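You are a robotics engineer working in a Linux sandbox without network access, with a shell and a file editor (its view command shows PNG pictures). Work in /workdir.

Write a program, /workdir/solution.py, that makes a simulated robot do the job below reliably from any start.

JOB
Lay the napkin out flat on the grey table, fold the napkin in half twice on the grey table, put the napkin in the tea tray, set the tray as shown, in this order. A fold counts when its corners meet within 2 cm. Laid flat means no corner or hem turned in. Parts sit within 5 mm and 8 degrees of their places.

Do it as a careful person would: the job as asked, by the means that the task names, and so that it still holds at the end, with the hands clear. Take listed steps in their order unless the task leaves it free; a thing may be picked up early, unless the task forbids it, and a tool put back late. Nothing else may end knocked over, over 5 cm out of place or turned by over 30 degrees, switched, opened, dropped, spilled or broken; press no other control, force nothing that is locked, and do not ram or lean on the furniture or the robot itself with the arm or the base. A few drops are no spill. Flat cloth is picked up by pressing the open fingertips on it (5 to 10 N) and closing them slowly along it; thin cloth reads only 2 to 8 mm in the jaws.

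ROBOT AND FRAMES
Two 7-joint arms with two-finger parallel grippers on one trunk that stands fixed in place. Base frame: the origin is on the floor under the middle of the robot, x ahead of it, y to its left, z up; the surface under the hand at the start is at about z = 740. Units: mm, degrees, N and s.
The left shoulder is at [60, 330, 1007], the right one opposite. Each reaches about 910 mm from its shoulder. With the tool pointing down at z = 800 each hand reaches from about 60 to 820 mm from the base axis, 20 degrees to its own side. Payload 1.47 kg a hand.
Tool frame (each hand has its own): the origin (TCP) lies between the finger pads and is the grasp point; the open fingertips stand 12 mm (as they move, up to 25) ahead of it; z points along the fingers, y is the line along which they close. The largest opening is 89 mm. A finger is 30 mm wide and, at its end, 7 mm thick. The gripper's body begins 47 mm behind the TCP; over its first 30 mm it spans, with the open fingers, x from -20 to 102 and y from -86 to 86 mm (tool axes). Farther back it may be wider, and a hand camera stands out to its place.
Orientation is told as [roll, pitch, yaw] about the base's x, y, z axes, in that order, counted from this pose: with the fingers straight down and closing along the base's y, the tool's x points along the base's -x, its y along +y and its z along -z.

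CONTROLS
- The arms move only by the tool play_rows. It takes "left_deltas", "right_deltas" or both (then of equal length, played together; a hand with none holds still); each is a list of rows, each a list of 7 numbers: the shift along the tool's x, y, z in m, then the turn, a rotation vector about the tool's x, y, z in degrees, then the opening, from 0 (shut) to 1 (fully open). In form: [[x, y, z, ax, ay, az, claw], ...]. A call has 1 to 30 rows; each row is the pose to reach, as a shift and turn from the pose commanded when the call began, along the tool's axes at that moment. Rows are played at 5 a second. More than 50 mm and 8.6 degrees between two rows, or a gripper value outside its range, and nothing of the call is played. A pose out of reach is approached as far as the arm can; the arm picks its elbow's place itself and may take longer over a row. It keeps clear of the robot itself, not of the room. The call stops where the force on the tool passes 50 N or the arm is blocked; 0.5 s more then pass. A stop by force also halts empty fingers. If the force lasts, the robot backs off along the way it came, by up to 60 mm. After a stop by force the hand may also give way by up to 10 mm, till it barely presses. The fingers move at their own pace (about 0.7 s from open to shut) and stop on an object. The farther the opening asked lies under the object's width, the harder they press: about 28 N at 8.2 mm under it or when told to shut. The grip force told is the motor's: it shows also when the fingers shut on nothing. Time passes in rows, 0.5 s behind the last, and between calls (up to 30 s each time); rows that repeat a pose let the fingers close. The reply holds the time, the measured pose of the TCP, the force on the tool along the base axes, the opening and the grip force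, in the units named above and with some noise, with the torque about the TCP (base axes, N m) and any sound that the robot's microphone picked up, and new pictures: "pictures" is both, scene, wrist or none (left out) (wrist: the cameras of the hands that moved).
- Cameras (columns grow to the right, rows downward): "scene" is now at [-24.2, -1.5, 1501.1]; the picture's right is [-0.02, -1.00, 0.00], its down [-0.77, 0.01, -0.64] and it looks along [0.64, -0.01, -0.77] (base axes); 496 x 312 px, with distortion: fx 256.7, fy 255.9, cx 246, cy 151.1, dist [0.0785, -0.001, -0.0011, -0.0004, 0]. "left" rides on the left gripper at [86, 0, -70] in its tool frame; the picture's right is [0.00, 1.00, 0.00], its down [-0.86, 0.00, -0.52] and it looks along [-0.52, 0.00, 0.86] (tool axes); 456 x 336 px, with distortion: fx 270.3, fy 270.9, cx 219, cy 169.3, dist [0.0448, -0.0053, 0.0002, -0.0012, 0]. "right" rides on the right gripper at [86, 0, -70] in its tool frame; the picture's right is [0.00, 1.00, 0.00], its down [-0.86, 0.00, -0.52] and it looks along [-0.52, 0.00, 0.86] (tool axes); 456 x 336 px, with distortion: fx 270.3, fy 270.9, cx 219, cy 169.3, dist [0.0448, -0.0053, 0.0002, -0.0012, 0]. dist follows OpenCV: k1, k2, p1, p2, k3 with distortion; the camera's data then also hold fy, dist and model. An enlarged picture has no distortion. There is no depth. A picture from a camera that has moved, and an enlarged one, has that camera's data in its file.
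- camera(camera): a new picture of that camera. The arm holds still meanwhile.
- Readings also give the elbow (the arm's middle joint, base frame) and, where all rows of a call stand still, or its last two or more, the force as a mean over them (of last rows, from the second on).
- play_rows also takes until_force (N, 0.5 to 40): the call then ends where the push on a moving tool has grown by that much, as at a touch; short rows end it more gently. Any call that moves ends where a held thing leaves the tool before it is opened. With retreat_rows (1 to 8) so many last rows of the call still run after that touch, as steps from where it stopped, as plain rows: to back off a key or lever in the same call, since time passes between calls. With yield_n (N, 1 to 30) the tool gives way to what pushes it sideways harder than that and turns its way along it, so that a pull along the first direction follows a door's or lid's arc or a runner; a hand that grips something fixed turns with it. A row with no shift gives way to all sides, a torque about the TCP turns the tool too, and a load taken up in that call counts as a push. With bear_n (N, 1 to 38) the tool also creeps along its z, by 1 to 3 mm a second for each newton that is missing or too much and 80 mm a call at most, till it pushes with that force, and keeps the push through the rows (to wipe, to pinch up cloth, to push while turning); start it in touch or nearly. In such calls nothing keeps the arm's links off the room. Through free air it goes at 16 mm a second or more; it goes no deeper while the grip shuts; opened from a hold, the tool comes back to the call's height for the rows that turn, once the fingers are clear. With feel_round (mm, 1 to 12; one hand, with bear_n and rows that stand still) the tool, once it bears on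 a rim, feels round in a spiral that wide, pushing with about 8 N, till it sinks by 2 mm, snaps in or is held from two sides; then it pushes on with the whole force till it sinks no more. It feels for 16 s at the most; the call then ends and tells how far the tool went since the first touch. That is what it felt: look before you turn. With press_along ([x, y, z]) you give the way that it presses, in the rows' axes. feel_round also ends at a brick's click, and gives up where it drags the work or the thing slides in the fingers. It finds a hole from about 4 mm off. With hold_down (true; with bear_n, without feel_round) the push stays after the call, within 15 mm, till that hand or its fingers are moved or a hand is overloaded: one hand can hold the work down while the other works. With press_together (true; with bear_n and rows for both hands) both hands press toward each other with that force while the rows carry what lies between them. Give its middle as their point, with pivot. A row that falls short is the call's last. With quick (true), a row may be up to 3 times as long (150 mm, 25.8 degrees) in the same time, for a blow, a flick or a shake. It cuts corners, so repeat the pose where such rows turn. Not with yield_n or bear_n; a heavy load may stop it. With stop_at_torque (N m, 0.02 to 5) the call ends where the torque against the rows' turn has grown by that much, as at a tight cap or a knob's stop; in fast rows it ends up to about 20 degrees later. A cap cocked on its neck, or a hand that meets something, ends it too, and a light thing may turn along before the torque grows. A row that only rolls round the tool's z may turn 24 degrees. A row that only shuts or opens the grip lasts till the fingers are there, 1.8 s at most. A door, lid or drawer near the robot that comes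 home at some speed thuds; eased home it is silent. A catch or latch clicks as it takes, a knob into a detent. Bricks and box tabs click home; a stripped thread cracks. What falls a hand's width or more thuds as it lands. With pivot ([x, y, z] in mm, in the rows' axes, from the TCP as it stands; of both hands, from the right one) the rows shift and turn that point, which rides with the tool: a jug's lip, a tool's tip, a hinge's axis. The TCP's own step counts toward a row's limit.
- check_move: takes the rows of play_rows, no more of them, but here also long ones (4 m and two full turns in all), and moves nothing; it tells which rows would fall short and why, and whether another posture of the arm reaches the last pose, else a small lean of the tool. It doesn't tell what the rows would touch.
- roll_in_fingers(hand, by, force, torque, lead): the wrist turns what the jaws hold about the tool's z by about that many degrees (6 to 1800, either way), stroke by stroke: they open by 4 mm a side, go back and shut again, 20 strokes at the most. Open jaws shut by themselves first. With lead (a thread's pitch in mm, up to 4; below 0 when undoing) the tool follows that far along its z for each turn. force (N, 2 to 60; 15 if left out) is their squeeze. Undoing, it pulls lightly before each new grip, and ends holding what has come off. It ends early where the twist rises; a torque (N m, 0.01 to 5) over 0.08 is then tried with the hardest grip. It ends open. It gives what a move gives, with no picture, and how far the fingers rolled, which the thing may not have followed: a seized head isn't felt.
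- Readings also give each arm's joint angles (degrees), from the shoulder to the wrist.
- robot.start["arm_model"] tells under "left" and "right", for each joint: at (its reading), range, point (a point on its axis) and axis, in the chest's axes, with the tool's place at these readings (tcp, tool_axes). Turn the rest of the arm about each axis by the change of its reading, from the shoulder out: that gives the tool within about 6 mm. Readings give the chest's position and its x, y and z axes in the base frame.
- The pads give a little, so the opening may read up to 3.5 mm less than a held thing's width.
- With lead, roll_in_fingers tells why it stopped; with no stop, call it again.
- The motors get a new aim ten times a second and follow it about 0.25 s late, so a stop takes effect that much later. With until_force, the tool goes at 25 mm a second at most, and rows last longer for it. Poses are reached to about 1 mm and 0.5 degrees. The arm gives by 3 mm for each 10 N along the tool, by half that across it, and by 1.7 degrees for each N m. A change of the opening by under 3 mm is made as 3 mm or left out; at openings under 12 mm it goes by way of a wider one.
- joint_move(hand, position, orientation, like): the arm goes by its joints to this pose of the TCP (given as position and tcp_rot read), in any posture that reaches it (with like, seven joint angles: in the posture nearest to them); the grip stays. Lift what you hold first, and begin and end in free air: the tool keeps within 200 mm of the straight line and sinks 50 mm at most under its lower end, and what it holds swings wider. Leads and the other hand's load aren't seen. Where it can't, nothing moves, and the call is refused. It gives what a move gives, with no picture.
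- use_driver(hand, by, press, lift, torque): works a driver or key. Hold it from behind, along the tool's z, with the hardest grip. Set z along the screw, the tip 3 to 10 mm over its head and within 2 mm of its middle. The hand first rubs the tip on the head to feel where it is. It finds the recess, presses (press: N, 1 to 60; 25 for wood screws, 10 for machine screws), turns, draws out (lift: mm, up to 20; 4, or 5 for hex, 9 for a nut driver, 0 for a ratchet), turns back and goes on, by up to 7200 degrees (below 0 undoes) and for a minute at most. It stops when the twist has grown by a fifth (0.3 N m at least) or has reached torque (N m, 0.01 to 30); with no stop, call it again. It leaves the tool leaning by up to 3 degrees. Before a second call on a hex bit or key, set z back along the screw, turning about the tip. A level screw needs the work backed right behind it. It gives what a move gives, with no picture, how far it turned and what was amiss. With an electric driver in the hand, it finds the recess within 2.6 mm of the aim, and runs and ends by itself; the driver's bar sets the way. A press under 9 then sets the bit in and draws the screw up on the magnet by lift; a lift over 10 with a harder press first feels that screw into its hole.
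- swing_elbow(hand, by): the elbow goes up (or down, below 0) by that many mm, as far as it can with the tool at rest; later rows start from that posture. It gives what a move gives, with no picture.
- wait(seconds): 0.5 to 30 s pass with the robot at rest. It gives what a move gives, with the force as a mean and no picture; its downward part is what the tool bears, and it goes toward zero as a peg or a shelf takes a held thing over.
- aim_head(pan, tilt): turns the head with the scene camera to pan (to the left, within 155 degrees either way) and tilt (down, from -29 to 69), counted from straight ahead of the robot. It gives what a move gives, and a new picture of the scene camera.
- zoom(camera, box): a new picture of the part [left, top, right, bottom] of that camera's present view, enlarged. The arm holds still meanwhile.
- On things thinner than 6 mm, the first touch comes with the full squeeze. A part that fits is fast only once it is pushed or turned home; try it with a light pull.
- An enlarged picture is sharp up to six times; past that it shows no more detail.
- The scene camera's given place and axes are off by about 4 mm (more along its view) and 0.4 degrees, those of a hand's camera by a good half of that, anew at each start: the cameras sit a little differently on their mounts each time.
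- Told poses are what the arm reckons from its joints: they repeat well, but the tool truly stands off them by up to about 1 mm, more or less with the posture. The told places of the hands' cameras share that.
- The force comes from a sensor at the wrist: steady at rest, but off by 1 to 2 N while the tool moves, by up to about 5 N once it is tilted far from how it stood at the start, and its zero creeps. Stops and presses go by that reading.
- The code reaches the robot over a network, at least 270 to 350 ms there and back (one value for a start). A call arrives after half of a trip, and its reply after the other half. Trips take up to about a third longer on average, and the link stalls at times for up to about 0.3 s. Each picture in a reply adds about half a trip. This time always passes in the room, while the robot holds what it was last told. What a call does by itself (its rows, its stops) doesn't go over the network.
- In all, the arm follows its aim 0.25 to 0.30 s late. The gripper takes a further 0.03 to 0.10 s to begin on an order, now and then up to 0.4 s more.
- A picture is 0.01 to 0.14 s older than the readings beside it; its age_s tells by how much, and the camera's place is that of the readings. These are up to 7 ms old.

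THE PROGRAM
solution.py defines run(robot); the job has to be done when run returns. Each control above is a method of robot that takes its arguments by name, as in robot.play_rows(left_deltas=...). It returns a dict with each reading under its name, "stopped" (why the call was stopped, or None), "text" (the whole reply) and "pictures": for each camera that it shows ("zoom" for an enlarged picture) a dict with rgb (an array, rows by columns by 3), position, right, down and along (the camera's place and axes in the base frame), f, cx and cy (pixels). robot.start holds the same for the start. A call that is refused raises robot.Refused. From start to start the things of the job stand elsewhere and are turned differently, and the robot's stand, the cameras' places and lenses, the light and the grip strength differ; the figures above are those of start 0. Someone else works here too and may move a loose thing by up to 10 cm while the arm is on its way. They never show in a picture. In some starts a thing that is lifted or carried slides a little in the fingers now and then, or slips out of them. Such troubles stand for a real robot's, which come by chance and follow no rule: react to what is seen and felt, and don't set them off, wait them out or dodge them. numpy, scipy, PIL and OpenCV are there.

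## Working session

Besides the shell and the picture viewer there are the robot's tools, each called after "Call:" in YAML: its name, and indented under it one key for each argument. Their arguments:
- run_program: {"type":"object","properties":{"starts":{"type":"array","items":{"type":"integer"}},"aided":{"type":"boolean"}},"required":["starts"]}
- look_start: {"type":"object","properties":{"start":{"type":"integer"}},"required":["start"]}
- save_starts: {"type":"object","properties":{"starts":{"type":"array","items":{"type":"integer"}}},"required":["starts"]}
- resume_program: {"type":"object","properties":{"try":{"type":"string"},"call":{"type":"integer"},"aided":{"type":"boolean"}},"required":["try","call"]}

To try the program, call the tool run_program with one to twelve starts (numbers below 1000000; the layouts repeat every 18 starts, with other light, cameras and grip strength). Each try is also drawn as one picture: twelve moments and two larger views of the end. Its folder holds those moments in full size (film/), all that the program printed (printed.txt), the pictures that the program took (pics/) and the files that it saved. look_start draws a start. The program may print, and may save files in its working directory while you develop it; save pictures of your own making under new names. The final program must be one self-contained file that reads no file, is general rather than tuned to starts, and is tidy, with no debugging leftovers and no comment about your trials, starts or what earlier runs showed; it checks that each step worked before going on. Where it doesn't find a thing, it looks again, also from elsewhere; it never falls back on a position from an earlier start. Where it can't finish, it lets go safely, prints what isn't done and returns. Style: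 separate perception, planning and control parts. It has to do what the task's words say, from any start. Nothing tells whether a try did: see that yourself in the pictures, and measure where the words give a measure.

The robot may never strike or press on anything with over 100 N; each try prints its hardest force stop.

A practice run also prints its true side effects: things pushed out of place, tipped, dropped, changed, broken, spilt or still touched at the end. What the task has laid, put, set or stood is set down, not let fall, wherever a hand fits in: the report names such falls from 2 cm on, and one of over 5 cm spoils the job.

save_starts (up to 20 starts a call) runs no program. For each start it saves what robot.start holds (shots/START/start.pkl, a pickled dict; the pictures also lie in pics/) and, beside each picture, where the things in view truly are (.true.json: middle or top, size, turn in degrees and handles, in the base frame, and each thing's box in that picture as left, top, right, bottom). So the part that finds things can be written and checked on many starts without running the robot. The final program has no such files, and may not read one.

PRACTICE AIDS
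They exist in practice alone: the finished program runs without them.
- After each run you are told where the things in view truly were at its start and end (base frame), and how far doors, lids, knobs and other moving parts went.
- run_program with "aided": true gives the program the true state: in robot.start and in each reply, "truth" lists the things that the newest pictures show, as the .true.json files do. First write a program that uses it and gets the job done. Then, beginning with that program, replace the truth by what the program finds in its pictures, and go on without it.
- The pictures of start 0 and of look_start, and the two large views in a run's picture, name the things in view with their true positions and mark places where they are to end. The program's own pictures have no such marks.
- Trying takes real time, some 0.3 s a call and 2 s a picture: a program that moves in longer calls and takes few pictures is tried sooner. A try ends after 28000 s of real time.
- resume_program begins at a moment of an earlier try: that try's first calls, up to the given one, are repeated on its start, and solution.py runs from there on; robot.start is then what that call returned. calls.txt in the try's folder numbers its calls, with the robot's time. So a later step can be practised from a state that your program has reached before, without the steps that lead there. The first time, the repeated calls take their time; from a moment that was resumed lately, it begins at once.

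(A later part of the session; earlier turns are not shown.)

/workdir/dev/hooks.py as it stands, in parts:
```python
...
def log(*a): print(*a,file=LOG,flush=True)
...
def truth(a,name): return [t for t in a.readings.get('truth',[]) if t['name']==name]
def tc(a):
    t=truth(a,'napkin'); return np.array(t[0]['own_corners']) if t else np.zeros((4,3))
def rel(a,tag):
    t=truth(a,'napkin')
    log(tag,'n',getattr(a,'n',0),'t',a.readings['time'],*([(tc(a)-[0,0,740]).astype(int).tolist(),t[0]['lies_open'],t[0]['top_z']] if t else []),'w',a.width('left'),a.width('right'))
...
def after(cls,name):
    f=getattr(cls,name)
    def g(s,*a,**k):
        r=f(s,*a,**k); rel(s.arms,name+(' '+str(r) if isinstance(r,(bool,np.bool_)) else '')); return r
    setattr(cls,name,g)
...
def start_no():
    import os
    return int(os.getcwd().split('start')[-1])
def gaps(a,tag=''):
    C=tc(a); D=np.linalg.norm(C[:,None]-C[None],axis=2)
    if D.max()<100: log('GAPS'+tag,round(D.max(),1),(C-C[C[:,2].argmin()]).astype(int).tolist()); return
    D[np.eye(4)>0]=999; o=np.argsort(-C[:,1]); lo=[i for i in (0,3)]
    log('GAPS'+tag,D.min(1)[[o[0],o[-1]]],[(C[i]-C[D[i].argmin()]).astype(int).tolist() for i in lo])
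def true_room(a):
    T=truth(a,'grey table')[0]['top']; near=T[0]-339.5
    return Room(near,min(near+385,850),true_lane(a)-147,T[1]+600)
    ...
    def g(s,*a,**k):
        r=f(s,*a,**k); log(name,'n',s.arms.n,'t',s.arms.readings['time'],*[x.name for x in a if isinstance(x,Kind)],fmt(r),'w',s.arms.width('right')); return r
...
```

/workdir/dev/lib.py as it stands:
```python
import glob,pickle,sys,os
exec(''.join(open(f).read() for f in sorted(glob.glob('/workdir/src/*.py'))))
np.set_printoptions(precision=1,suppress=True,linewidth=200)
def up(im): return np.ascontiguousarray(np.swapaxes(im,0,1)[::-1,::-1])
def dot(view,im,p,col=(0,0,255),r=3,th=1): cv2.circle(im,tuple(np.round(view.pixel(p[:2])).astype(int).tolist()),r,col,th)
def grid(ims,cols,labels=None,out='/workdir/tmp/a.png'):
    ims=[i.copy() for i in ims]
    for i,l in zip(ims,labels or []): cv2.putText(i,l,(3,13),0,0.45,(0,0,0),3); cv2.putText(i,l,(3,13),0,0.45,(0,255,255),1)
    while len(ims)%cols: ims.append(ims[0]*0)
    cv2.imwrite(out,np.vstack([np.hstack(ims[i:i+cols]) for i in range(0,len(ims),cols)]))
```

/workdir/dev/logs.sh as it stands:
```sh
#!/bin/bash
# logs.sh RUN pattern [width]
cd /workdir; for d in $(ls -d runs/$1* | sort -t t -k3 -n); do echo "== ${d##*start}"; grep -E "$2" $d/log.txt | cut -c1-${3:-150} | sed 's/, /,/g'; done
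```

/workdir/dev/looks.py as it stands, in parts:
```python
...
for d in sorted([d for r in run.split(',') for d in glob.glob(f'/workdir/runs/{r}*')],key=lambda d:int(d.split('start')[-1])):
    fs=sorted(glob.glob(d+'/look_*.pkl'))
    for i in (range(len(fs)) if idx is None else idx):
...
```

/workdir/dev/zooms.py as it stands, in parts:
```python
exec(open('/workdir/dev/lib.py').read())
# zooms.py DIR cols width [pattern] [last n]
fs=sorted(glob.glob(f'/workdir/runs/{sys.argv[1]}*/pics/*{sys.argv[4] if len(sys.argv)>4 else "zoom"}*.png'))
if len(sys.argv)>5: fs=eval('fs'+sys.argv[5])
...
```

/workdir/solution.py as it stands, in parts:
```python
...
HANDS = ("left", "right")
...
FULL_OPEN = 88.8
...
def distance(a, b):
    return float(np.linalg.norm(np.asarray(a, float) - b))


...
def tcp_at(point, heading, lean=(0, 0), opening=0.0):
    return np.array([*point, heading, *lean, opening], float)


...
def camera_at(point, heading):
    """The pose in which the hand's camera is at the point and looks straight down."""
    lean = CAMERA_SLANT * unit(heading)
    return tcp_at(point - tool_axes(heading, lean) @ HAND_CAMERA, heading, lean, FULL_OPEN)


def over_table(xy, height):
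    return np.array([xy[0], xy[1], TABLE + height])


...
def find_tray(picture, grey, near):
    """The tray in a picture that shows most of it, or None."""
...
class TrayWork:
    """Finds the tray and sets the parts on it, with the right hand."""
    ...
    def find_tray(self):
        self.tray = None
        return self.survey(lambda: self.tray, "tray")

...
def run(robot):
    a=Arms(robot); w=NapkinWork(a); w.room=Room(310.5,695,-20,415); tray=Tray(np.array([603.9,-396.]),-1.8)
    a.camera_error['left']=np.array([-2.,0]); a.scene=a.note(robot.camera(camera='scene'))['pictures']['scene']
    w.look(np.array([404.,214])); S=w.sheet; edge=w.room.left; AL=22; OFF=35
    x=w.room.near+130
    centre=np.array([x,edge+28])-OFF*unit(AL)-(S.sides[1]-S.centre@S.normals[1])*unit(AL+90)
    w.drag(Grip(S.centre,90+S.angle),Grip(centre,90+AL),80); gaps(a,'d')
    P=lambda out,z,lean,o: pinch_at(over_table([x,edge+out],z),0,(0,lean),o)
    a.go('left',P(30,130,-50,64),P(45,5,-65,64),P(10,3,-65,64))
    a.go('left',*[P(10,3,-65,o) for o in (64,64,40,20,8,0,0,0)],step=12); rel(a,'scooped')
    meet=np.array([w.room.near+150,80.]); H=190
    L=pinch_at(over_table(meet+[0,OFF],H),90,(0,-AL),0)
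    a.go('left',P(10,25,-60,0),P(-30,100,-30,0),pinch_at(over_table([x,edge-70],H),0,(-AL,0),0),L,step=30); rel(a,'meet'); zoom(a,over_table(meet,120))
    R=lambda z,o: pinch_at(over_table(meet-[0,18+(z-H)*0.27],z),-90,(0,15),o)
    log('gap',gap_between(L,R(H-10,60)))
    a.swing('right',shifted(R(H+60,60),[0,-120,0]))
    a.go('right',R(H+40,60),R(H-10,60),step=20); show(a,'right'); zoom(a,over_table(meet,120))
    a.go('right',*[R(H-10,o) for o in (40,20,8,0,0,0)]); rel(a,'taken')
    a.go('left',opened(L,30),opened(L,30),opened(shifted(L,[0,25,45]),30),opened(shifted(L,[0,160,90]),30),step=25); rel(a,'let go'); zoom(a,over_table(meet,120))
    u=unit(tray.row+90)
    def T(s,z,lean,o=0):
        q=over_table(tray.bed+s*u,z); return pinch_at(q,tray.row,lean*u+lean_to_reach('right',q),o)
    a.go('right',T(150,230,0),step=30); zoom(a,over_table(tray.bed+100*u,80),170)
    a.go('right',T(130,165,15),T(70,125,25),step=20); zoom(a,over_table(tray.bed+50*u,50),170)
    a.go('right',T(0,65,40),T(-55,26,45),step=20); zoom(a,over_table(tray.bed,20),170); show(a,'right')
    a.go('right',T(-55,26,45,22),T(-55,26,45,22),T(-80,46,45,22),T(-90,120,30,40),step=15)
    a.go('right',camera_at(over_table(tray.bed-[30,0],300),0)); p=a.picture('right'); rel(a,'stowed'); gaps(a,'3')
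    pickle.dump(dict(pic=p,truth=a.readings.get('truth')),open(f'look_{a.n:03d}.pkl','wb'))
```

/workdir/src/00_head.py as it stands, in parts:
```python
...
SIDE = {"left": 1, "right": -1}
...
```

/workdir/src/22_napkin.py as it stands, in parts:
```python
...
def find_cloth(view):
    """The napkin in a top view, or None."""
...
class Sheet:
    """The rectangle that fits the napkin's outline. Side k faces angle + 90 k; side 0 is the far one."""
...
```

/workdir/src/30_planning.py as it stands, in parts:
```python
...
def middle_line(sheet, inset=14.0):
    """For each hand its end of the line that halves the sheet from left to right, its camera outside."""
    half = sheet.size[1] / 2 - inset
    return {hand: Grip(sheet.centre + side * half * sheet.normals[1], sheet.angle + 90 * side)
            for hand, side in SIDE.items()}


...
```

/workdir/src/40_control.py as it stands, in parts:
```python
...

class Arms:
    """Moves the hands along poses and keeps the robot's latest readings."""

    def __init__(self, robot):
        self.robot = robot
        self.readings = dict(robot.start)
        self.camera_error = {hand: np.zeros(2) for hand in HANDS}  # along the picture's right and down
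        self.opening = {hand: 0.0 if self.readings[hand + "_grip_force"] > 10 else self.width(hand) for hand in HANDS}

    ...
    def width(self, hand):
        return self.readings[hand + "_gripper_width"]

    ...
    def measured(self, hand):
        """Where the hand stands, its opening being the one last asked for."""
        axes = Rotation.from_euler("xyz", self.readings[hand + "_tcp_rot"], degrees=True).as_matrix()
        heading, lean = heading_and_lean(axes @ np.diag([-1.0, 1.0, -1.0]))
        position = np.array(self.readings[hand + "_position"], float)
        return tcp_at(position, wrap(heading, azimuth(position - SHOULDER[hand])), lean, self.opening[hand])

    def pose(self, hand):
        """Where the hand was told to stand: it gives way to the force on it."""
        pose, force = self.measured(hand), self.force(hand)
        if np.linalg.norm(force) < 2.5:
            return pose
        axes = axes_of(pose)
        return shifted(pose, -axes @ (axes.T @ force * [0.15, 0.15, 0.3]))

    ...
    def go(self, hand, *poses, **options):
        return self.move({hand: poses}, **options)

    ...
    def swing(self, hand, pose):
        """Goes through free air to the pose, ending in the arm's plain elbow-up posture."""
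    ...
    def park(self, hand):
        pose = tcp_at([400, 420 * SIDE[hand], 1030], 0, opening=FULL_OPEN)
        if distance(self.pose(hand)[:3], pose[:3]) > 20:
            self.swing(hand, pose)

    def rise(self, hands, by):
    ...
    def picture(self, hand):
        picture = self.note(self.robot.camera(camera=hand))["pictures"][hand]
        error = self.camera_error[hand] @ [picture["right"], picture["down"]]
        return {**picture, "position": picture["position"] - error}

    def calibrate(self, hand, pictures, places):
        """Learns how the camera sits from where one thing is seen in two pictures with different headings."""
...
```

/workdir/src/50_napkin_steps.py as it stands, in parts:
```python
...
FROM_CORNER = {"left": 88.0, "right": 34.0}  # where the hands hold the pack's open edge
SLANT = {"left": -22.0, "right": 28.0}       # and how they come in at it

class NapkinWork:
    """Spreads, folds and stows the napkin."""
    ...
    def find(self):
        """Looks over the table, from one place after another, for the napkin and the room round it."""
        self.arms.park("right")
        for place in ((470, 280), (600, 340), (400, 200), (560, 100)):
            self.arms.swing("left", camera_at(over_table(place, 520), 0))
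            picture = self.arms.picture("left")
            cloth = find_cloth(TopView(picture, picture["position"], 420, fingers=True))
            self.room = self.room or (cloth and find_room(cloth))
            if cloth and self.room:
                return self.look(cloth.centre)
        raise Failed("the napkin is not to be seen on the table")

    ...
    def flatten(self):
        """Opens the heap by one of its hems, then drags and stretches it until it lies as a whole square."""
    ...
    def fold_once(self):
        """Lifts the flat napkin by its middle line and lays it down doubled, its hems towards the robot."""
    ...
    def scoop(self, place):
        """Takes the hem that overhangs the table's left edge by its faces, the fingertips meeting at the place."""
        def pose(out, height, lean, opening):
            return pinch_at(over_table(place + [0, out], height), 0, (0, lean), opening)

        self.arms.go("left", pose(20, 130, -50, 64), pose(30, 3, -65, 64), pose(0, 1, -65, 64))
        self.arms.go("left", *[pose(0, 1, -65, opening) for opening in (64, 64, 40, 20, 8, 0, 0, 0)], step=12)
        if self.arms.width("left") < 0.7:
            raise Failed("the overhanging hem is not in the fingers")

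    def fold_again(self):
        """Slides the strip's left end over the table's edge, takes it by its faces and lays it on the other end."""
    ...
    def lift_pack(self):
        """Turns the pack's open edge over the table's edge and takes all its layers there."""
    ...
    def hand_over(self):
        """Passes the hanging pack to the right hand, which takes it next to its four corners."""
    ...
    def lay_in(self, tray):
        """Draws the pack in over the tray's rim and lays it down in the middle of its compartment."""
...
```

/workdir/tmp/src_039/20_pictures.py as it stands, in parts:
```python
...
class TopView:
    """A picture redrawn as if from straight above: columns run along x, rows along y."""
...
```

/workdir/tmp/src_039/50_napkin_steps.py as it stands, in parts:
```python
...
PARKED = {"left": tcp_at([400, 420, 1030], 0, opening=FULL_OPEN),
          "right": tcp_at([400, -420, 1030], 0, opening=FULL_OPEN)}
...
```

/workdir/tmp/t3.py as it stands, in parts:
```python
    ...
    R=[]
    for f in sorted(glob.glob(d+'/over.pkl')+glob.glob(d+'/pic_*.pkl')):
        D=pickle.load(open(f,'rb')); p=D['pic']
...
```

```bash
cd /workdir && python3 - <<'E'
p='/workdir/src/40_control.py'; s=open(p).read()
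s=s.replace('''        pose = tcp_at([400, 420 * SIDE[hand], 1030], 0, opening=FULL_OPEN)
        if distance(self.pose(hand)[:3], pose[:3]) > 20:
            self.swing(hand, pose)
''','''        if distance(self.pose(hand)[:3], PARKED[hand][:3]) > 20:
            self.go(hand, PARKED[hand])
''').replace('''class Arms:''','''PARKED = {hand: tcp_at([400, 420 * side, 1030], 0, opening=FULL_OPEN) for hand, side in SIDE.items()}


class Arms:''')
open(p,'w').write(s)
p='/workdir/src/50_napkin_steps.py'; s=open(p).read()
s=s.replace('''room round it."""
        self.arms.park("right")''','''room round it."""
        self.arms.swing("right", PARKED["right"])''').replace('"right": 28.0}','"right": 32.0}')
open(p,'w').write(s)
p='/workdir/dev/hooks.py'; s=open(p).read()
s=s.replace("for m in ('pinch',): after(NapkinWork,m)\n","""for m in ('scoop','lift_pack','hand_over','lay_in'): after(NapkinWork,m)
_ov=overlength
def overlength(p,place,sheet,inward):
    r=_ov(p,place,sheet,inward); OV.append(dict(pic=p,place=place,inward=inward,n0=sheet.normals[0],white=sheet.white_side,seen=r)); return r
OV=[]
_un=NapkinWork.unevenness
def true_asym(s,grips):
    C=tc(s.arms); out=[]
    for h in HANDS:
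        q=s.arms.measured(h)[:2]; c=C[np.argsort(np.linalg.norm(C[:,:2]-q,axis=1))[:2]]; d=(c[:,:2]-q)@s.sheet.normals[0]
        out.append(d.sum()+(np.sign(d)*(c[:,2]-741)*0.3).sum())
    return np.array(out)
def un(s,grips):
    OV.clear(); r=_un(s,grips); T=true_asym(s,grips)
    log('ASYM',s.arms.n,'true',T,'seen',[o['seen'] for o in OV],'w',s.arms.width('left'),s.arms.width('right'))
    pickle.dump(dict(ov=OV,true=T,truth=s.arms.readings.get('truth')),open(f'asym_{s.arms.n:03d}.pkl','wb'))
    return r if not BY_TRUTH or not OV else abs(T).max()
NapkinWork.unevenness=un; BY_TRUTH=False
""")
open(p,'w').write(s)
E
cat > dev/e1.py <<'E'
BY_TRUTH=True
@guarded
def run(robot):
    global PINCH_OPENING
    PINCH_OPENING=[50,64][start_no()//18%2]
    a=Arms(robot); w=NapkinWork(a); w.find(); log('room',np.round(w.room),np.round(true_room(a)))
    w.flatten(); C=tc(a); log('FLAT',np.round(np.linalg.norm(C-np.roll(C,-1,0),axis=1)),C[:,2]-740)
    w.calibrate(); log('cal',a.camera_error['left'],w.sheet.centre-tc(a).mean(0)[:2])
    try: w.fold_once()
    finally: gaps(a,'1')
    try: w.fold_again()
    finally: gaps(a,'2')
    log('left edge',w.room.left-true_room(a).left)
    a.park('left'); t=TrayWork(a,w.room); tray=t.find_tray(); a.park('right')
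    w.lift_pack(); w.hand_over(); w.lay_in(tray); a.park('left')
    a.go('right',camera_at(over_table(tray.bed-[30,0],300),0)); p=a.picture('right'); rel(a,'stowed'); gaps(a,'3'); log('off',np.array(truth(a,'napkin')[0]['centre'][:2])-tray.bed)
    pickle.dump(dict(pic=p,truth=a.readings.get('truth')),open(f'look_{a.n:03d}.pkl','wb'))
E
bash dev/mk.sh; python3 -m pyflakes solution.py 2>&1 | grep -v 'import\|redefin' | head
```

```text
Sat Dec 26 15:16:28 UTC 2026
python3.13: No module named pyflakes
```

Call:
run_program:
  starts: [72,75,76,77,80,82,91,92,96,99,102,107]
  aided: true

```text
start 72: the program ran to its end; ended at 336 s after 130 calls; force stops 0; side effects: none; picture: runs/042_start72/film.png
truly, at the start (base frame, mm): napkin middle [649.0, 396.0, 759.0], its own corners [[604.0, 395.0, 742.0], [635.0, 484.0, 752.0], [712.0, 349.0, 785.0], [630.0, 299.0, 741.0]], 28% lying open; grey table top [750.0, -35.0, 740.0], turned 90.0 degrees; tea tray top [669.0, -277.0, 745.0], turned -94.0 degrees; tea tray middle [672.0, -228.0, 749.0], turned -94.0 degrees; red saucer middle [492.0, -37.0, 756.0], turned -118.0 degrees; green tea beaker middle [492.0, -218.0, 774.0], turned -90.0 degrees; red saucer middle [492.0, -146.0, 756.0], turned -90.0 degrees; green tea beaker middle [492.0, -286.0, 774.0], turned -90.0 degrees; copper tea caddy middle [492.0, -354.0, 779.0], turned -90.0 degrees; cup board middle [492.0, -210.0, 744.0], turned -90.0 degrees; tea tray leaflet middle [937.0, 76.0, 873.0], turned -89.0 degrees
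truly, at the end (base frame, mm): napkin middle [658.0, -289.0, 758.0], its own corners [[623.0, -196.0, 748.0], [665.0, -363.0, 781.0], [625.0, -197.0, 746.0], [621.0, -200.0, 746.0]], 18% lying open; grey table top [750.0, -35.0, 740.0], turned 90.0 degrees; tea tray top [669.0, -277.0, 745.0], turned -94.0 degrees; tea tray middle [672.0, -228.0, 749.0], turned -94.0 degrees; red saucer middle [492.0, -37.0, 756.0], turned -118.0 degrees; green tea beaker middle [492.0, -218.0, 774.0], turned -90.0 degrees; red saucer middle [492.0, -146.0, 756.0], turned -90.0 degrees; green tea beaker middle [492.0, -286.0, 774.0], turned -90.0 degrees; copper tea caddy middle [492.0, -354.0, 779.0], turned -90.0 degrees; cup board middle [492.0, -210.0, 744.0], turned -90.0 degrees
truly, parts that move: green mailer left front ear turns from 90 (shut) to 0 (open) degrees: -0 at the start, -0 to -0 on the way, -0 at the end

start 75: the program ran to its end; ended at 232 s after 86 calls; force stops 0; side effects: none; picture: runs/042_start75/film.png
truly, at the start (base frame, mm): napkin middle [423.0, 373.0, 759.0], its own corners [[384.0, 388.0, 741.0], [456.0, 447.0, 746.0], [547.0, 358.0, 755.0], [359.0, 281.0, 741.0]], 33% lying open; grey table top [600.0, -85.0, 740.0], turned 90.0 degrees; tea tray top [528.0, -315.0, 745.0], turned -90.0 degrees; tea tray middle [528.0, -265.0, 749.0], turned -90.0 degrees; red saucer middle [530.0, -32.0, 747.0], turned -64.0 degrees; green tea beaker middle [342.0, -268.0, 774.0], turned -90.0 degrees; red saucer middle [342.0, -196.0, 756.0], turned -90.0 degrees; green tea beaker middle [360.0, -370.0, 774.0], turned 72.0 degrees; copper tea caddy middle [386.0, -475.0, 770.0], turned 126.0 degrees; cup board middle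 [342.0, -260.0, 744.0], turned -90.0 degrees
truly, at the end (base frame, mm): napkin middle [528.0, -332.0, 761.0], its own corners [[478.0, -236.0, 746.0], [568.0, -339.0, 778.0], [490.0, -264.0, 746.0], [485.0, -238.0, 747.0]], 24% lying open; grey table top [600.0, -85.0, 740.0], turned 90.0 degrees; tea tray top [528.0, -315.0, 745.0], turned -90.0 degrees; tea tray middle [528.0, -265.0, 749.0], turned -90.0 degrees; red saucer middle [530.0, -32.0, 747.0], turned -64.0 degrees; green tea beaker middle [342.0, -268.0, 774.0], turned -90.0 degrees; red saucer middle [342.0, -196.0, 756.0], turned -90.0 degrees; green tea beaker middle [360.0, -370.0, 774.0], turned 72.0 degrees; copper tea caddy middle [386.0, -475.0, 770.0], turned 126.0 degrees; cup board middle [342.0, -260.0, 744.0], turned -90.0 degrees

start 76: the program ran to its end; ended at 245 s after 90 calls; force stops 0; side effects: none; picture: runs/042_start76/film.png
truly, at the start (base frame, mm): napkin middle [588.0, 355.0, 759.0], its own corners [[508.0, 356.0, 741.0], [582.0, 435.0, 751.0], [721.0, 398.0, 741.0], [540.0, 274.0, 742.0]], 32% lying open; grey table top [700.0, -85.0, 740.0], turned 90.0 degrees; tea tray top [625.0, -358.0, 745.0], turned -88.0 degrees; tea tray middle [624.0, -308.0, 749.0], turned -88.0 degrees; red saucer middle [458.0, -86.0, 756.0], turned -73.0 degrees; green tea beaker middle [442.0, -268.0, 774.0], turned -90.0 degrees; red saucer middle [442.0, -196.0, 756.0], turned -90.0 degrees; green tea beaker middle [442.0, -336.0, 774.0], turned -90.0 degrees; copper tea caddy middle [442.0, -404.0, 779.0], turned -90.0 degrees; cup board middle [442.0, -260.0, 744.0], turned -90.0 degrees
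truly, at the end (base frame, mm): napkin middle [460.0, 335.0, 746.0], its own corners [[394.0, 241.0, 741.0], [383.0, 416.0, 741.0], [391.0, 265.0, 741.0], [391.0, 242.0, 741.0]], 30% lying open; grey table top [700.0, -85.0, 740.0], turned 90.0 degrees; tea tray top [625.0, -358.0, 745.0], turned -88.0 degrees; tea tray middle [624.0, -308.0, 749.0], turned -88.0 degrees; red saucer middle [458.0, -86.0, 756.0], turned -73.0 degrees; green tea beaker middle [442.0, -268.0, 774.0], turned -90.0 degrees; red saucer middle [442.0, -196.0, 756.0], turned -90.0 degrees; green tea beaker middle [442.0, -336.0, 774.0], turned -90.0 degrees; copper tea caddy middle [442.0, -404.0, 779.0], turned -90.0 degrees; cup board middle [442.0, -260.0, 744.0], turned -90.0 degrees
EXC

start 77: the program ran to its end; ended at 311 s after 120 calls; force stops 0; side effects: none; picture: runs/042_start77/film.png
truly, at the start (base frame, mm): napkin middle [630.0, 164.0, 759.0], its own corners [[588.0, 214.0, 750.0], [688.0, 228.0, 746.0], [744.0, 111.0, 741.0], [573.0, 102.0, 743.0]], 33% lying open; grey table top [750.0, -235.0, 740.0], turned 90.0 degrees; tea tray top [684.0, -475.0, 745.0], turned -91.0 degrees; tea tray middle [685.0, -425.0, 749.0], turned -91.0 degrees; red saucer middle [502.0, -143.0, 747.0], turned -31.0 degrees; green tea beaker middle [492.0, -418.0, 774.0], turned -90.0 degrees; red saucer middle [492.0, -346.0, 756.0], turned -90.0 degrees; green tea beaker middle [503.0, -503.0, 774.0], turned -147.0 degrees; copper tea caddy middle [510.0, -636.0, 770.0], turned 136.0 degrees
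truly, at the end (base frame, mm): napkin middle [644.0, 87.0, 743.0], its own corners [[558.0, 256.0, 752.0], [806.0, 196.0, 741.0], [730.0, -88.0, 741.0], [472.0, -16.0, 741.0]], 89% lying open; grey table top [750.0, -235.0, 740.0], turned 90.0 degrees; tea tray top [684.0, -475.0, 745.0], turned -91.0 degrees; tea tray middle [685.0, -425.0, 749.0], turned -91.0 degrees; red saucer middle [502.0, -143.0, 747.0], turned -31.0 degrees; green tea beaker middle [492.0, -418.0, 774.0], turned -90.0 degrees; red saucer middle [492.0, -346.0, 756.0], turned -90.0 degrees; green tea beaker middle [503.0, -503.0, 774.0], turned -147.0 degrees; copper tea caddy middle [510.0, -636.0, 770.0], turned 136.0 degrees; cup board middle [492.0, -410.0, 744.0], turned -90.0 degrees
EXC

start 80: the program ran to its end; ended at 303 s after 113 calls; force stops 0; side effects: none; picture: runs/042_start80/film.png
truly, at the start (base frame, mm): napkin middle [606.0, 389.0, 758.0], its own corners [[557.0, 414.0, 741.0], [623.0, 482.0, 755.0], [736.0, 383.0, 741.0], [553.0, 331.0, 741.0]], 33% lying open; grey table top [800.0, -85.0, 740.0], turned 90.0 degrees; tea tray top [740.0, -330.0, 745.0], turned -95.0 degrees; tea tray middle [744.0, -280.0, 749.0], turned -95.0 degrees; red saucer middle [606.0, -27.0, 747.0], turned 66.0 degrees; green tea beaker middle [542.0, -281.0, 774.0], turned -89.0 degrees; red saucer middle [542.0, -209.0, 756.0], turned -89.0 degrees; green tea beaker middle [543.0, -349.0, 774.0], turned -89.0 degrees; copper tea caddy middle [557.0, -503.0, 762.0], turned -177.0 degrees; cup board middle [542.0, -273.0, 744.0], turned -89.0 degrees
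truly, at the end (base frame, mm): napkin middle [733.0, -345.0, 757.0], its own corners [[687.0, -246.0, 752.0], [759.0, -451.0, 758.0], [701.0, -261.0, 746.0], [694.0, -258.0, 751.0]], 25% lying open; grey table top [800.0, -85.0, 740.0], turned 90.0 degrees; tea tray top [740.0, -330.0, 745.0], turned -95.0 degrees; tea tray middle [744.0, -280.0, 749.0], turned -95.0 degrees; red saucer middle [606.0, -27.0, 747.0], turned 66.0 degrees; green tea beaker middle [542.0, -281.0, 774.0], turned -89.0 degrees; red saucer middle [542.0, -209.0, 756.0], turned -89.0 degrees; green tea beaker middle [543.0, -349.0, 774.0], turned -89.0 degrees; copper tea caddy middle [557.0, -503.0, 762.0], turned -177.0 degrees; cup board middle [542.0, -273.0, 744.0], turned -89.0 degrees
truly, parts that move: green mailer left front ear turns from 90 (shut) to 0 (open) degrees: -0 at the start, -0 to -0 on the way, -0 at the end

start 82: the program ran to its end; ended at 252 s after 100 calls; force stops 0; side effects: none; picture: runs/042_start82/film.png
truly, at the start (base frame, mm): napkin middle [531.0, 195.0, 758.0], its own corners [[509.0, 224.0, 741.0], [587.0, 261.0, 759.0], [638.0, 106.0, 741.0], [457.0, 156.0, 742.0]], 34% lying open; grey table top [650.0, -235.0, 740.0], turned 90.0 degrees; tea tray top [604.0, -490.0, 745.0], turned -90.0 degrees; tea tray middle [605.0, -440.0, 749.0], turned -90.0 degrees; red saucer middle [407.0, -214.0, 752.0], turned 100.0 degrees; green tea beaker middle [392.0, -418.0, 774.0], turned -90.0 degrees; red saucer middle [392.0, -346.0, 756.0], turned -90.0 degrees; green tea beaker middle [415.0, -486.0, 774.0], turned -94.0 degrees; copper tea caddy middle [430.0, -632.0, 770.0], turned -152.0 degrees; cup board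 middle [392.0, -410.0, 744.0], turned -90.0 degrees
truly, at the end (base frame, mm): napkin middle [583.0, -513.0, 761.0], its own corners [[543.0, -411.0, 754.0], [644.0, -579.0, 746.0], [554.0, -411.0, 746.0], [565.0, -438.0, 747.0]], 20% lying open; grey table top [650.0, -235.0, 740.0], turned 90.0 degrees; tea tray top [604.0, -490.0, 745.0], turned -90.0 degrees; tea tray middle [605.0, -440.0, 749.0], turned -90.0 degrees; red saucer middle [407.0, -214.0, 752.0], turned 100.0 degrees; green tea beaker middle [392.0, -418.0, 774.0], turned -90.0 degrees; red saucer middle [392.0, -346.0, 756.0], turned -90.0 degrees; green tea beaker middle [415.0, -486.0, 774.0], turned -94.0 degrees; copper tea caddy middle [430.0, -632.0, 770.0], turned -152.0 degrees; cup board middle [392.0, -410.0, 744.0], turned -90.0 degrees

start 91: the program ran to its end; ended at 249 s after 100 calls; force stops 0; side effects: none; picture: runs/042_start91/film.png
truly, at the start (base frame, mm): napkin middle [562.0, 254.0, 758.0], its own corners [[488.0, 255.0, 741.0], [553.0, 337.0, 747.0], [694.0, 296.0, 741.0], [535.0, 155.0, 741.0]], 33% lying open; grey table top [700.0, -185.0, 740.0], turned 90.0 degrees; tea tray top [642.0, -423.0, 745.0], turned -92.0 degrees; tea tray middle [644.0, -373.0, 749.0], turned -92.0 degrees; red saucer middle [443.0, -207.0, 756.0], turned -89.0 degrees; green tea beaker middle [446.0, -355.0, 774.0], turned -89.0 degrees; red saucer middle [445.0, -283.0, 756.0], turned -89.0 degrees; green tea beaker middle [447.0, -423.0, 774.0], turned -89.0 degrees; copper tea caddy middle [456.0, -546.0, 774.0], turned 178.0 degrees; cup board middle [446.0, -347.0, 744.0], turned -89.0 degrees
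truly, at the end (base frame, mm): napkin middle [622.0, -447.0, 760.0], its own corners [[587.0, -345.0, 747.0], [620.0, -512.0, 745.0], [582.0, -362.0, 746.0], [540.0, -521.0, 746.0]], 28% lying open; grey table top [700.0, -185.0, 740.0], turned 90.0 degrees; tea tray top [642.0, -423.0, 745.0], turned -92.0 degrees; tea tray middle [644.0, -373.0, 749.0], turned -92.0 degrees; red saucer middle [443.0, -207.0, 756.0], turned -89.0 degrees; green tea beaker middle [446.0, -355.0, 774.0], turned -89.0 degrees; red saucer middle [445.0, -283.0, 756.0], turned -89.0 degrees; green tea beaker middle [447.0, -423.0, 774.0], turned -89.0 degrees; copper tea caddy middle [456.0, -546.0, 774.0], turned 178.0 degrees; cup board middle [446.0, -347.0, 744.0], turned -89.0 degrees

start 92: the program ran to its end; ended at 249 s after 104 calls; force stops 0; side effects: none; picture: runs/042_start92/film.png
truly, at the start (base frame, mm): napkin middle [491.0, 306.0, 759.0], its own corners [[437.0, 329.0, 741.0], [508.0, 400.0, 746.0], [609.0, 294.0, 745.0], [447.0, 232.0, 743.0]], 34% lying open; grey table top [650.0, -185.0, 740.0], turned 90.0 degrees; tea tray top [599.0, -429.0, 745.0], turned -93.0 degrees; tea tray middle [602.0, -379.0, 749.0], turned -93.0 degrees; red saucer middle [407.0, -182.0, 755.0], turned -28.0 degrees; green tea beaker middle [392.0, -368.0, 774.0], turned -90.0 degrees; red saucer middle [392.0, -296.0, 756.0], turned -90.0 degrees; green tea beaker middle [401.0, -592.0, 765.0], turned -126.0 degrees; copper tea caddy middle [392.0, -504.0, 779.0], turned -90.0 degrees; cup board middle [392.0, -360.0, 744.0], turned -90.0 degrees; tea tray leaflet middle [844.0, -131.0, 873.0], turned -89.0 degrees
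truly, at the end (base frame, mm): napkin middle [574.0, -464.0, 760.0], its own corners [[535.0, -358.0, 746.0], [538.0, -361.0, 747.0], [506.0, -496.0, 747.0], [497.0, -513.0, 766.0]], 21% lying open; grey table top [650.0, -185.0, 740.0], turned 90.0 degrees; tea tray top [599.0, -429.0, 745.0], turned -93.0 degrees; tea tray middle [602.0, -379.0, 749.0], turned -93.0 degrees; red saucer middle [407.0, -182.0, 755.0], turned -28.0 degrees; green tea beaker middle [392.0, -368.0, 774.0], turned -90.0 degrees; red saucer middle [392.0, -296.0, 756.0], turned -90.0 degrees; green tea beaker middle [401.0, -592.0, 765.0], turned -126.0 degrees; copper tea caddy middle [392.0, -504.0, 779.0], turned -90.0 degrees; cup board middle [392.0, -360.0, 744.0], turned -90.0 degrees; tea tray leaflet middle [844.0, -131.0, 873.0], turned -89.0 degrees

start 96: the program ran to its end; ended at 256 s after 97 calls; force stops 0; side effects: none; picture: runs/042_start96/film.png
truly, at the start (base frame, mm): napkin middle [536.0, 261.0, 757.0], its own corners [[479.0, 323.0, 750.0], [558.0, 343.0, 752.0], [664.0, 244.0, 741.0], [463.0, 182.0, 741.0]], 34% lying open; grey table top [650.0, -185.0, 740.0], turned 90.0 degrees; tea tray top [582.0, -462.0, 745.0], turned -85.0 degrees; tea tray middle [578.0, -412.0, 749.0], turned -85.0 degrees; red saucer middle [392.0, -220.0, 756.0], turned -90.0 degrees; green tea beaker middle [392.0, -368.0, 774.0], turned -90.0 degrees; red saucer middle [392.0, -296.0, 756.0], turned -90.0 degrees; green tea beaker middle [392.0, -436.0, 774.0], turned -90.0 degrees; copper tea caddy middle [395.0, -589.0, 770.0], turned 39.0 degrees; cup board middle [392.0, -360.0, 744.0], turned -90.0 degrees; tea tray leaflet middle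 [826.0, -101.0, 873.0], turned -92.0 degrees
truly, at the end (base frame, mm): napkin middle [573.0, -465.0, 755.0], its own corners [[520.0, -340.0, 763.0], [533.0, -354.0, 767.0], [497.0, -513.0, 747.0], [481.0, -513.0, 747.0]], 25% lying open; grey table top [650.0, -185.0, 740.0], turned 90.0 degrees; tea tray top [582.0, -462.0, 745.0], turned -85.0 degrees; tea tray middle [578.0, -412.0, 749.0], turned -85.0 degrees; red saucer middle [392.0, -220.0, 756.0], turned -90.0 degrees; green tea beaker middle [392.0, -368.0, 774.0], turned -90.0 degrees; red saucer middle [392.0, -296.0, 756.0], turned -90.0 degrees; green tea beaker middle [392.0, -436.0, 774.0], turned -90.0 degrees; copper tea caddy middle [395.0, -589.0, 770.0], turned 39.0 degrees; cup board middle [392.0, -360.0, 744.0], turned -90.0 degrees

start 99: the program ran to its end; ended at 279 s after 108 calls; force stops 0; side effects: none; picture: runs/042_start99/film.png
truly, at the start (base frame, mm): napkin middle [492.0, 276.0, 756.0], its own corners [[419.0, 277.0, 741.0], [499.0, 358.0, 748.0], [640.0, 265.0, 741.0], [499.0, 182.0, 743.0]], 33% lying open; grey table top [600.0, -185.0, 740.0], turned 90.0 degrees; tea tray top [535.0, -421.0, 745.0], turned -93.0 degrees; tea tray middle [538.0, -371.0, 749.0], turned -93.0 degrees; red saucer middle [341.0, -187.0, 756.0], turned -21.0 degrees; green tea beaker middle [342.0, -368.0, 774.0], turned -90.0 degrees; red saucer middle [342.0, -296.0, 756.0], turned -90.0 degrees; green tea beaker middle [342.0, -436.0, 774.0], turned -90.0 degrees; copper tea caddy middle [391.0, -586.0, 770.0], turned 116.0 degrees; cup board middle [342.0, -360.0, 744.0], turned -90.0 degrees; tea tray leaflet middle [795.0, -124.0, 873.0],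 turned -89.0 degrees
truly, at the end (base frame, mm): napkin middle [521.0, -441.0, 755.0], its own corners [[478.0, -340.0, 748.0], [492.0, -523.0, 755.0], [486.0, -336.0, 747.0], [487.0, -332.0, 749.0]], 22% lying open; grey table top [600.0, -185.0, 740.0], turned 90.0 degrees; tea tray top [535.0, -421.0, 745.0], turned -93.0 degrees; tea tray middle [538.0, -371.0, 749.0], turned -93.0 degrees; red saucer middle [341.0, -187.0, 756.0], turned -21.0 degrees; green tea beaker middle [342.0, -368.0, 774.0], turned -90.0 degrees; red saucer middle [342.0, -296.0, 756.0], turned -90.0 degrees; green tea beaker middle [342.0, -436.0, 774.0], turned -90.0 degrees; copper tea caddy middle [391.0, -586.0, 770.0], turned 116.0 degrees; cup board middle [342.0, -360.0, 744.0], turned -90.0 degrees; tea tray leaflet middle [795.0, -124.0, 873.0], turned -89.0 degrees

start 102: the program ran to its end; ended at 263 s after 96 calls; force stops 0; side effects: none; picture: runs/042_start102/film.png
truly, at the start (base frame, mm): napkin middle [532.0, 286.0, 757.0], its own corners [[462.0, 284.0, 740.0], [543.0, 385.0, 763.0], [670.0, 322.0, 741.0], [496.0, 222.0, 741.0]], 34% lying open; grey table top [700.0, -135.0, 740.0], turned 90.0 degrees; tea tray top [653.0, -389.0, 745.0], turned -87.0 degrees; tea tray middle [651.0, -339.0, 749.0], turned -87.0 degrees; red saucer middle [459.0, -116.0, 752.0], turned 26.0 degrees; green tea beaker middle [442.0, -318.0, 774.0], turned -90.0 degrees; red saucer middle [442.0, -246.0, 756.0], turned -90.0 degrees; green tea beaker middle [461.0, -404.0, 774.0], turned 64.0 degrees; copper tea caddy middle [471.0, -537.0, 762.0], turned -178.0 degrees; cup board middle [442.0, -310.0, 744.0], turned -90.0 degrees
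truly, at the end (base frame, mm): napkin middle [638.0, -413.0, 755.0], its own corners [[582.0, -313.0, 747.0], [662.0, -486.0, 774.0], [588.0, -306.0, 746.0], [593.0, -308.0, 747.0]], 24% lying open; grey table top [700.0, -135.0, 740.0], turned 90.0 degrees; tea tray top [653.0, -389.0, 745.0], turned -87.0 degrees; tea tray middle [651.0, -339.0, 749.0], turned -87.0 degrees; red saucer middle [459.0, -116.0, 752.0], turned 26.0 degrees; green tea beaker middle [442.0, -318.0, 774.0], turned -90.0 degrees; red saucer middle [442.0, -246.0, 756.0], turned -90.0 degrees; green tea beaker middle [461.0, -404.0, 774.0], turned 64.0 degrees; copper tea caddy middle [471.0, -537.0, 762.0], turned -178.0 degrees; cup board middle [442.0, -310.0, 744.0], turned -90.0 degrees

start 107: the program ran to its end; ended at 250 s after 100 calls; force stops 0; side effects: none; picture: runs/042_start107/film.png
truly, at the start (base frame, mm): napkin middle [499.0, 337.0, 754.0], its own corners [[441.0, 355.0, 741.0], [552.0, 410.0, 742.0], [627.0, 275.0, 741.0], [452.0, 267.0, 749.0]], 38% lying open; grey table top [600.0, -135.0, 740.0], turned 90.0 degrees; tea tray top [562.0, -386.0, 745.0], turned -89.0 degrees; tea tray middle [562.0, -336.0, 749.0], turned -89.0 degrees; red saucer middle [348.0, -123.0, 753.0], turned -103.0 degrees; green tea beaker middle [342.0, -318.0, 774.0], turned -90.0 degrees; red saucer middle [342.0, -246.0, 756.0], turned -90.0 degrees; green tea beaker middle [342.0, -386.0, 774.0], turned -90.0 degrees; copper tea caddy middle [367.0, -539.0, 762.0], turned 5.0 degrees; cup board middle [342.0, -310.0, 744.0], turned -90.0 degrees
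truly, at the end (base frame, mm): napkin middle [561.0, -391.0, 757.0], its own corners [[515.0, -304.0, 748.0], [510.0, -315.0, 759.0], [551.0, -360.0, 746.0], [534.0, -349.0, 746.0]], 23% lying open; grey table top [600.0, -135.0, 740.0], turned 90.0 degrees; tea tray top [562.0, -386.0, 745.0], turned -89.0 degrees; tea tray middle [562.0, -336.0, 749.0], turned -89.0 degrees; red saucer middle [348.0, -123.0, 753.0], turned -103.0 degrees; green tea beaker middle [342.0, -318.0, 774.0], turned -90.0 degrees; red saucer middle [342.0, -246.0, 756.0], turned -90.0 degrees; green tea beaker middle [342.0, -386.0, 774.0], turned -90.0 degrees; copper tea caddy middle [367.0, -539.0, 762.0], turned 5.0 degrees; cup board middle [342.0, -310.0, 744.0], turned -90.0 degrees; tea tray leaflet middle [813.0, -79.0, 873.0], turned -86.0 degrees
```

```bash
cd /workdir; bash dev/logs.sh 042 'FLAT|GAPS|ASYM|Failed:|Slipped:|Error|Refused|NOTE|STOPPED|^off' 130
```

```text
== 72
FLAT [290. 292. 293. 287.] [7. 1. 1. 1.]
NOTE 89 right hand out of reach,approached as far as the arm can: row 7 (row 7: the arm is stretched; short by 14.0 mm and 0.0 de
GAPS1 [12.8  4.6] [[-12,-2,4],[-2,-4,1]]
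GAPS2 9.5 [[-7,-1,1],[2,-2,4],[0,0,0],[0,-6,0]]
NOTE 117 left hand out of reach,approached as far as the arm can: row 11 (row 11: the arm is stretched; short by 34.0 mm and 4.0 
GAPS3 [  3.  172.4] [[-2,1,2],[-2,-4,-2]]
off [-16.9 -12.9]
== 75
FLAT [289. 291. 292. 290.] [7. 1. 1. 6.]
GAPS1 [11.   8.1] [[-2,9,6],[-1,7,4]]
GAPS2 11.6 [[0,0,0],[2,9,7],[3,4,0],[2,10,2]]
GAPS3 [  7.3 112.8] [[-7,2,-1],[7,-2,1]]
off [ -5.6 -14.1]
== 76
FLAT [286. 295. 295. 287.] [1. 2. 1. 1.]
GAPS1 [43.  19.1] [[-13,41,0],[-2,-19,0]]
GAPS2 [151.2   3.2] [[3,-1,0],[-3,1,0]]
<run_path>.Failed: the second fold is not true
== 77
FLAT [286. 293. 294. 286.] [14.  1.  1.  1.]
GAPS1 [255.4 267.9] [[-248,60,11],[-258,72,0]]
<run_path>.Failed: the napkin could not be pinched at its middle
== 80
FLAT [294. 293. 286. 284.] [ 3.  1.  1. 10.]
NOTE 72 right hand out of reach,approached as far as the arm can: row 5 (row 5: the arm is stretched; short by 13.0 mm and 0.0 de
GAPS1 [ 7.7 16.8] [[-1,7,3],[2,14,9]]
GAPS2 22.5 [[-3,1,19],[0,8,21],[0,0,0],[8,11,10]]
NOTE 100 left hand out of reach,approached as far as the arm can: row 11 (row 11: the arm is stretched; short by 42.0 mm and 5.0 
GAPS3 [ 13.9 199. ] [[-7,12,1],[-7,3,5]]
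off [-12.  -15.2]
== 82
FLAT [284. 290. 265. 260.] [1. 1. 1. 1.]
GAPS1 [11.2 30.5] [[-5,-10,0],[22,21,-2]]
GAPS2 39.4 [[-30,-22,4],[-25,-30,5],[-26,-19,1],[0,0,0]]
GAPS3 [ 13.6 161.6] [[-11,0,8],[11,-27,1]]
off [-18.7 -21.4]
== 91
FLAT [291. 293. 292. 286.] [ 2.  1.  1. 15.]
GAPS1 [65.5 20.9] [[-56,34,0],[-17,-2,12]]
GAPS2 62.5 [[0,0,0],[51,25,26],[25,3,0],[4,-1,0]]
GAPS3 [17.7 80.5] [[5,17,1],[-80,-9,1]]
off [-22.9 -25.7]
== 92
FLAT [289. 294. 293. 288.] [8. 1. 1. 1.]
GAPS1 [10.3  3.6] [[-3,-4,9],[2,-3,0]]
GAPS2 15.3 [[-4,2,10],[-1,6,14],[-2,3,1],[0,0,0]]
GAPS3 [ 4.4 27. ] [[-3,3,-1],[-9,-17,19]]
off [-24.4 -33.3]
== 96
FLAT [285. 290. 291. 290.] [13.  1.  1.  1.]
GAPS1 [14.5 22.1] [[-3,-2,14],[-22,-2,0]]
GAPS2 23.0 [[0,0,0],[5,5,7],[16,2,0],[-7,1,0]]
GAPS3 [19.5 16. ] [[-13,14,-4],[-16,0,0]]
off [-8.9 -7.6]
== 99
FLAT [290. 294. 295. 288.] [4. 1. 1. 1.]
GAPS1 [3.7 6.4] [[-3,-2,1],[-4,-5,0]]
GAPS2 10.9 [[0,-7,2],[4,-5,7],[0,0,0],[-5,-4,1]]
GAPS3 [  4.6 183.7] [[-8,-4,1],[1,4,2]]
off [-17.4 -21.8]
== 102
FLAT [290. 292. 292. 286.] [1. 1. 1. 1.]
STOPPED 40 stopped in row 1 (left hand): the held thing left the tool; the commanded pose is now the measured one
GAPS1 [6.5 5.4] [[-5,4,1],[-2,5,0]]
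GAPS2 10.5 [[0,-3,1],[6,4,6],[0,0,0],[-1,5,0]]
GAPS3 [  5.5 192.5] [[-6,-7,1],[5,-2,1]]
off [-14.2 -24.9]
== 107
FLAT [285. 293. 294. 284.] [1. 2. 1. 1.]
GAPS1 [9.  8.1] [[-4,-8,1],[-1,-8,0]]
GAPS2 12.3 [[-2,-2,1],[4,-6,10],[0,0,0],[-1,-11,0]]
GAPS3 66.6 [[-36,56,2],[-41,45,13],[0,0,0],[-17,11,0]]
off [-6.1 -5.8]
```

```bash
cd /workdir && grep -c ASYM runs/042_*/log.txt | tr '\n' ' '; tail -25 dev/hooks.py | cut -c1-120 | head -12; ls runs/042_start72 | tr '\n' ' ' | cut -c1-400
```

```text
runs/042_start102/log.txt:0 runs/042_start107/log.txt:0 runs/042_start72/log.txt:0 runs/042_start75/log.txt:0 runs/042_start76/log.txt:0 runs/042_start77/log.txt:0 runs/042_start80/log.txt:0 runs/042_start82/log.txt:0 runs/042_start91/log.txt:0 runs/042_start92/log.txt:0 runs/042_start96/log.txt:0 runs/042_start99/log.txt:0 def start_no():
    import os
    return int(os.getcwd().split('start')[-1])
def gaps(a,tag=''):
    C=tc(a); D=np.linalg.norm(C[:,None]-C[None],axis=2)
    if D.max()<100: log('GAPS'+tag,round(D.max(),1),(C-C[C[:,2].argmin()]).astype(int).tolist()); return
    D[np.eye(4)>0]=999; o=np.argsort(-C[:,1]); lo=[i for i in (0,3)]
    log('GAPS'+tag,D.min(1)[[o[0],o[-1]]],[(C[i]-C[D[i].argmin()]).astype(int).tolist() for i in lo])
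def true_room(a):
    T=truth(a,'grey table')[0]['top']; near=T[0]-339.5
    return Room(near,min(near+385,850),true_lane(a)-147,T[1]+600)
def parts(a):
calls.txt film film.png log.txt look_005.pkl look_013.pkl look_019.pkl look_025.pkl look_032.pkl look_040.pkl look_046.pkl look_048.pkl look_050.pkl look_052.pkl look_066.pkl look_080.pkl look_093.pkl look_099.pkl look_106.pkl look_116.pkl look_130.pkl pic_003.pkl pic_005.pkl pic_011.pkl pic_013.pkl pic_019.pkl pic_025.pkl pic_032.pkl pic_038.pkl pic_040.pkl pic_046.pkl pic_048.pkl pic_050.pkl pic
```

```bash
cd /workdir && tail -4 dev/hooks.py | cut -c1-150; grep -n "def stow\|after(" runs/042_start72/solution.py | cut -c1-120; grep -E '^look|^sheet' runs/042_start77/log.txt | paste - - | tail -7 | sed 's/, /,/g; s/w 88.* sheet//' | cut -c1-170;  for s in 72 75 76 77 80 82 91 92 96 99 102 107; do echo -n "$s:$(sed -n '/^cal/,/^GAPS1/p' runs/042_start$s/log.txt | grep -c ^look) "; done
```

```text
_pic=Arms.picture
def pic(s,c):
    p=_pic(s,c); pickle.dump(dict(pic=p,truth=s.readings.get('truth')),open(f'pic_{s.n:03d}.pkl','wb')); return p
Arms.picture=pic
1315:def after(cls,name):
look n 48 t 106.3 [[527,250,14],[809,206,1],[750,-81,1],[461,-28,1]] 0.97 754.0 w 88.9 88.9	sheet [639.9  94.8] [287.3 285.9] -11.2 6.6 True 2
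look n 50 t 108.1 [[527,250,14],[809,206,1],[750,-81,1],[461,-28,1]] 0.97 754.0 w 88.9 88.9	sheet [636.6  90.2] [287.2 285.8] -11.2 6.6 True 2
look n 64 t 147.2 [[547,257,13],[802,193,1],[730,-85,1],[459,-14,1]] 0.91 760.0 w 88.9 88.9	sheet [632.9  89.7] [270.5 287.4] -15.7 7.7 True 2
look n 78 t 184.7 [[549,254,13],[798,199,1],[725,-84,1],[469,-18,1]] 0.88 763.0 w 88.9 86.3	sheet [635.2  89.5] [261.  289.2] -15.3 15.8 True 2
look n 92 t 220.8 [[552,256,13],[807,198,1],[732,-84,1],[470,-18,1]] 0.9 761.0 w 88.9 88.9	sheet [639.4  89. ] [267.1 286.4] -15.4 7.4 True 2
look n 106 t 263.9 [[552,254,13],[814,191,1],[733,-89,1],[472,-21,1]] 0.91 760.0 w 88.9 86.3	sheet [642.9  87.2] [271.9 285.8] -16.0 7.7 True 2
look n 120 t 310.7 [[558,256,12],[806,196,1],[730,-88,1],[472,-16,1]] 0.89 762.0 w 88.9 88.9	sheet [642.5  88.3] [263.9 287.7] -16.0 11.1 True 2
72:3 75:1 76:2 77:5 80:1 82:1 91:1 92:1 96:1 99:1 102:2 107:1 
```

```bash
cd /workdir && cat > tmp/t.py <<'E'
exec(open('/workdir/dev/lib.py').read())
import re
ims=[];L=[]
for d in sorted(glob.glob('/workdir/runs/'+sys.argv[1]+'*'),key=lambda d:int(d.split('start')[-1])):
    txt=open(d+'/log.txt').read(); looks=sorted(int(f[-7:-4]) for f in glob.glob(d+'/look_*.pkl')); pics=sorted(int(f[-7:-4]) for f in glob.glob(d+'/pic_*.pkl'))
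    out=[]
    for n in pics:
        if n+1 in pics:
            k=max(l for l in looks if l<n); p=pickle.load(open(d+f'/look_{k:03d}.pkl','rb'))['pic']; S=Sheet(find_cloth(TopView(p,p['position'],380,fingers=True))); g=middle_line(S)
            r=[]
            for h,m in zip(HANDS,(n,n+1)):
                D=pickle.load(open(d+f'/pic_{m:03d}.pkl','rb')); C=np.array([t for t in D['truth'] if t['name']=='napkin'][0]['own_corners'])
                q=g[h].place; c=C[np.argsort(np.linalg.norm(C[:,:2]-q,axis=1))[:2]]; dd=(c[:,:2]-q)@S.normals[0]
                s=overlength(D['pic'],q,S,-SIDE[h]*S.normals[1]); r.append(f"{dd.sum()+(np.sign(dd)*(c[:,2]-741)*0.3).sum():.0f}/{s:.0f}" if s is not None else 'None')
                if d[-3:] in('t77','t76','t91') and len(ims)<99 and not out: ims.append(D['pic']['rgb'][::1,::1,::-1]); L.append(d[-3:]+h)
            out.append(' '.join(r))
    print(d.split('start')[-1],' | '.join(out),re.search('GAPS1.*',txt).group().replace(' ',''))
grid([cv2.resize(i,(342,252)) for i in ims],4,L)
E
python3 tmp/t.py 042; cat >> dev/hooks.py <<'E'
for m in ('scoop','lift_pack','hand_over','lay_in'): after(NapkinWork,m)
_ov=overlength
OV=[]
def overlength(p,place,sheet,inward):
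    r=_ov(p,place,sheet,inward); OV.append(r); return r
_un=NapkinWork.unevenness
def true_asym(s,grips):
    C=tc(s.arms); out=[]
    for h in HANDS:
        q=s.arms.measured(h)[:2]; c=C[np.argsort(np.linalg.norm(C[:,:2]-q,axis=1))[:2]]; d=(c[:,:2]-q)@s.sheet.normals[0]
        out.append(d.sum()+(np.sign(d)*(c[:,2]-741)*0.3).sum())
    return np.array(out)
def un(s,grips):
    OV.clear(); r=_un(s,grips); T=true_asym(s,grips)
    log('ASYM',s.arms.n,'true',T.round(),'seen',[o if o is None else round(o) for o in OV],'w',s.arms.width('left'),s.arms.width('right')); return r
NapkinWork.unevenness=un
E
```

```text
72 -1/0 1/31 | -1/6 14/11 | -0/4 0/0 GAPS1[12.84.6][[-12,-2,4],[-2,-4,1]]
75 -4/-0 1/-3 GAPS1[11.8.1][[-2,9,6],[-1,7,4]]
76 32/28 -22/-8 | -12/0 2/4 GAPS1[43.19.1][[-13,41,0],[-2,-19,0]]
77 36/24 -31/-22 | 19/19 19/14 | 2/7 19/11 | 9/12 20/13 | 16/18 18/13 GAPS1[255.4267.9][[-248,60,11],[-258,72,0]]
80 3/3 9/4 GAPS1[7.716.8][[-1,7,3],[2,14,9]]
82 -1/4 31/0 GAPS1[11.230.5][[-5,-10,0],[22,21,-2]]
91 -1/4 -4/2 GAPS1[65.520.9][[-56,34,0],[-17,-2,12]]
92 -2/-1 1/-3 GAPS1[10.33.6][[-3,-4,9],[2,-3,0]]
96 -2/-1 -12/-4 GAPS1[14.522.1][[-3,-2,14],[-22,-2,0]]
99 -2/3 -1/3 GAPS1[3.76.4][[-3,-2,1],[-4,-5,0]]
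102 -2/-1 15/13 | -1/-2 5/6 GAPS1[6.55.4][[-5,4,1],[-2,5,0]]
107 1/3 5/-1 GAPS1[9.8.1][[-4,-8,1],[-1,-8,0]]
```

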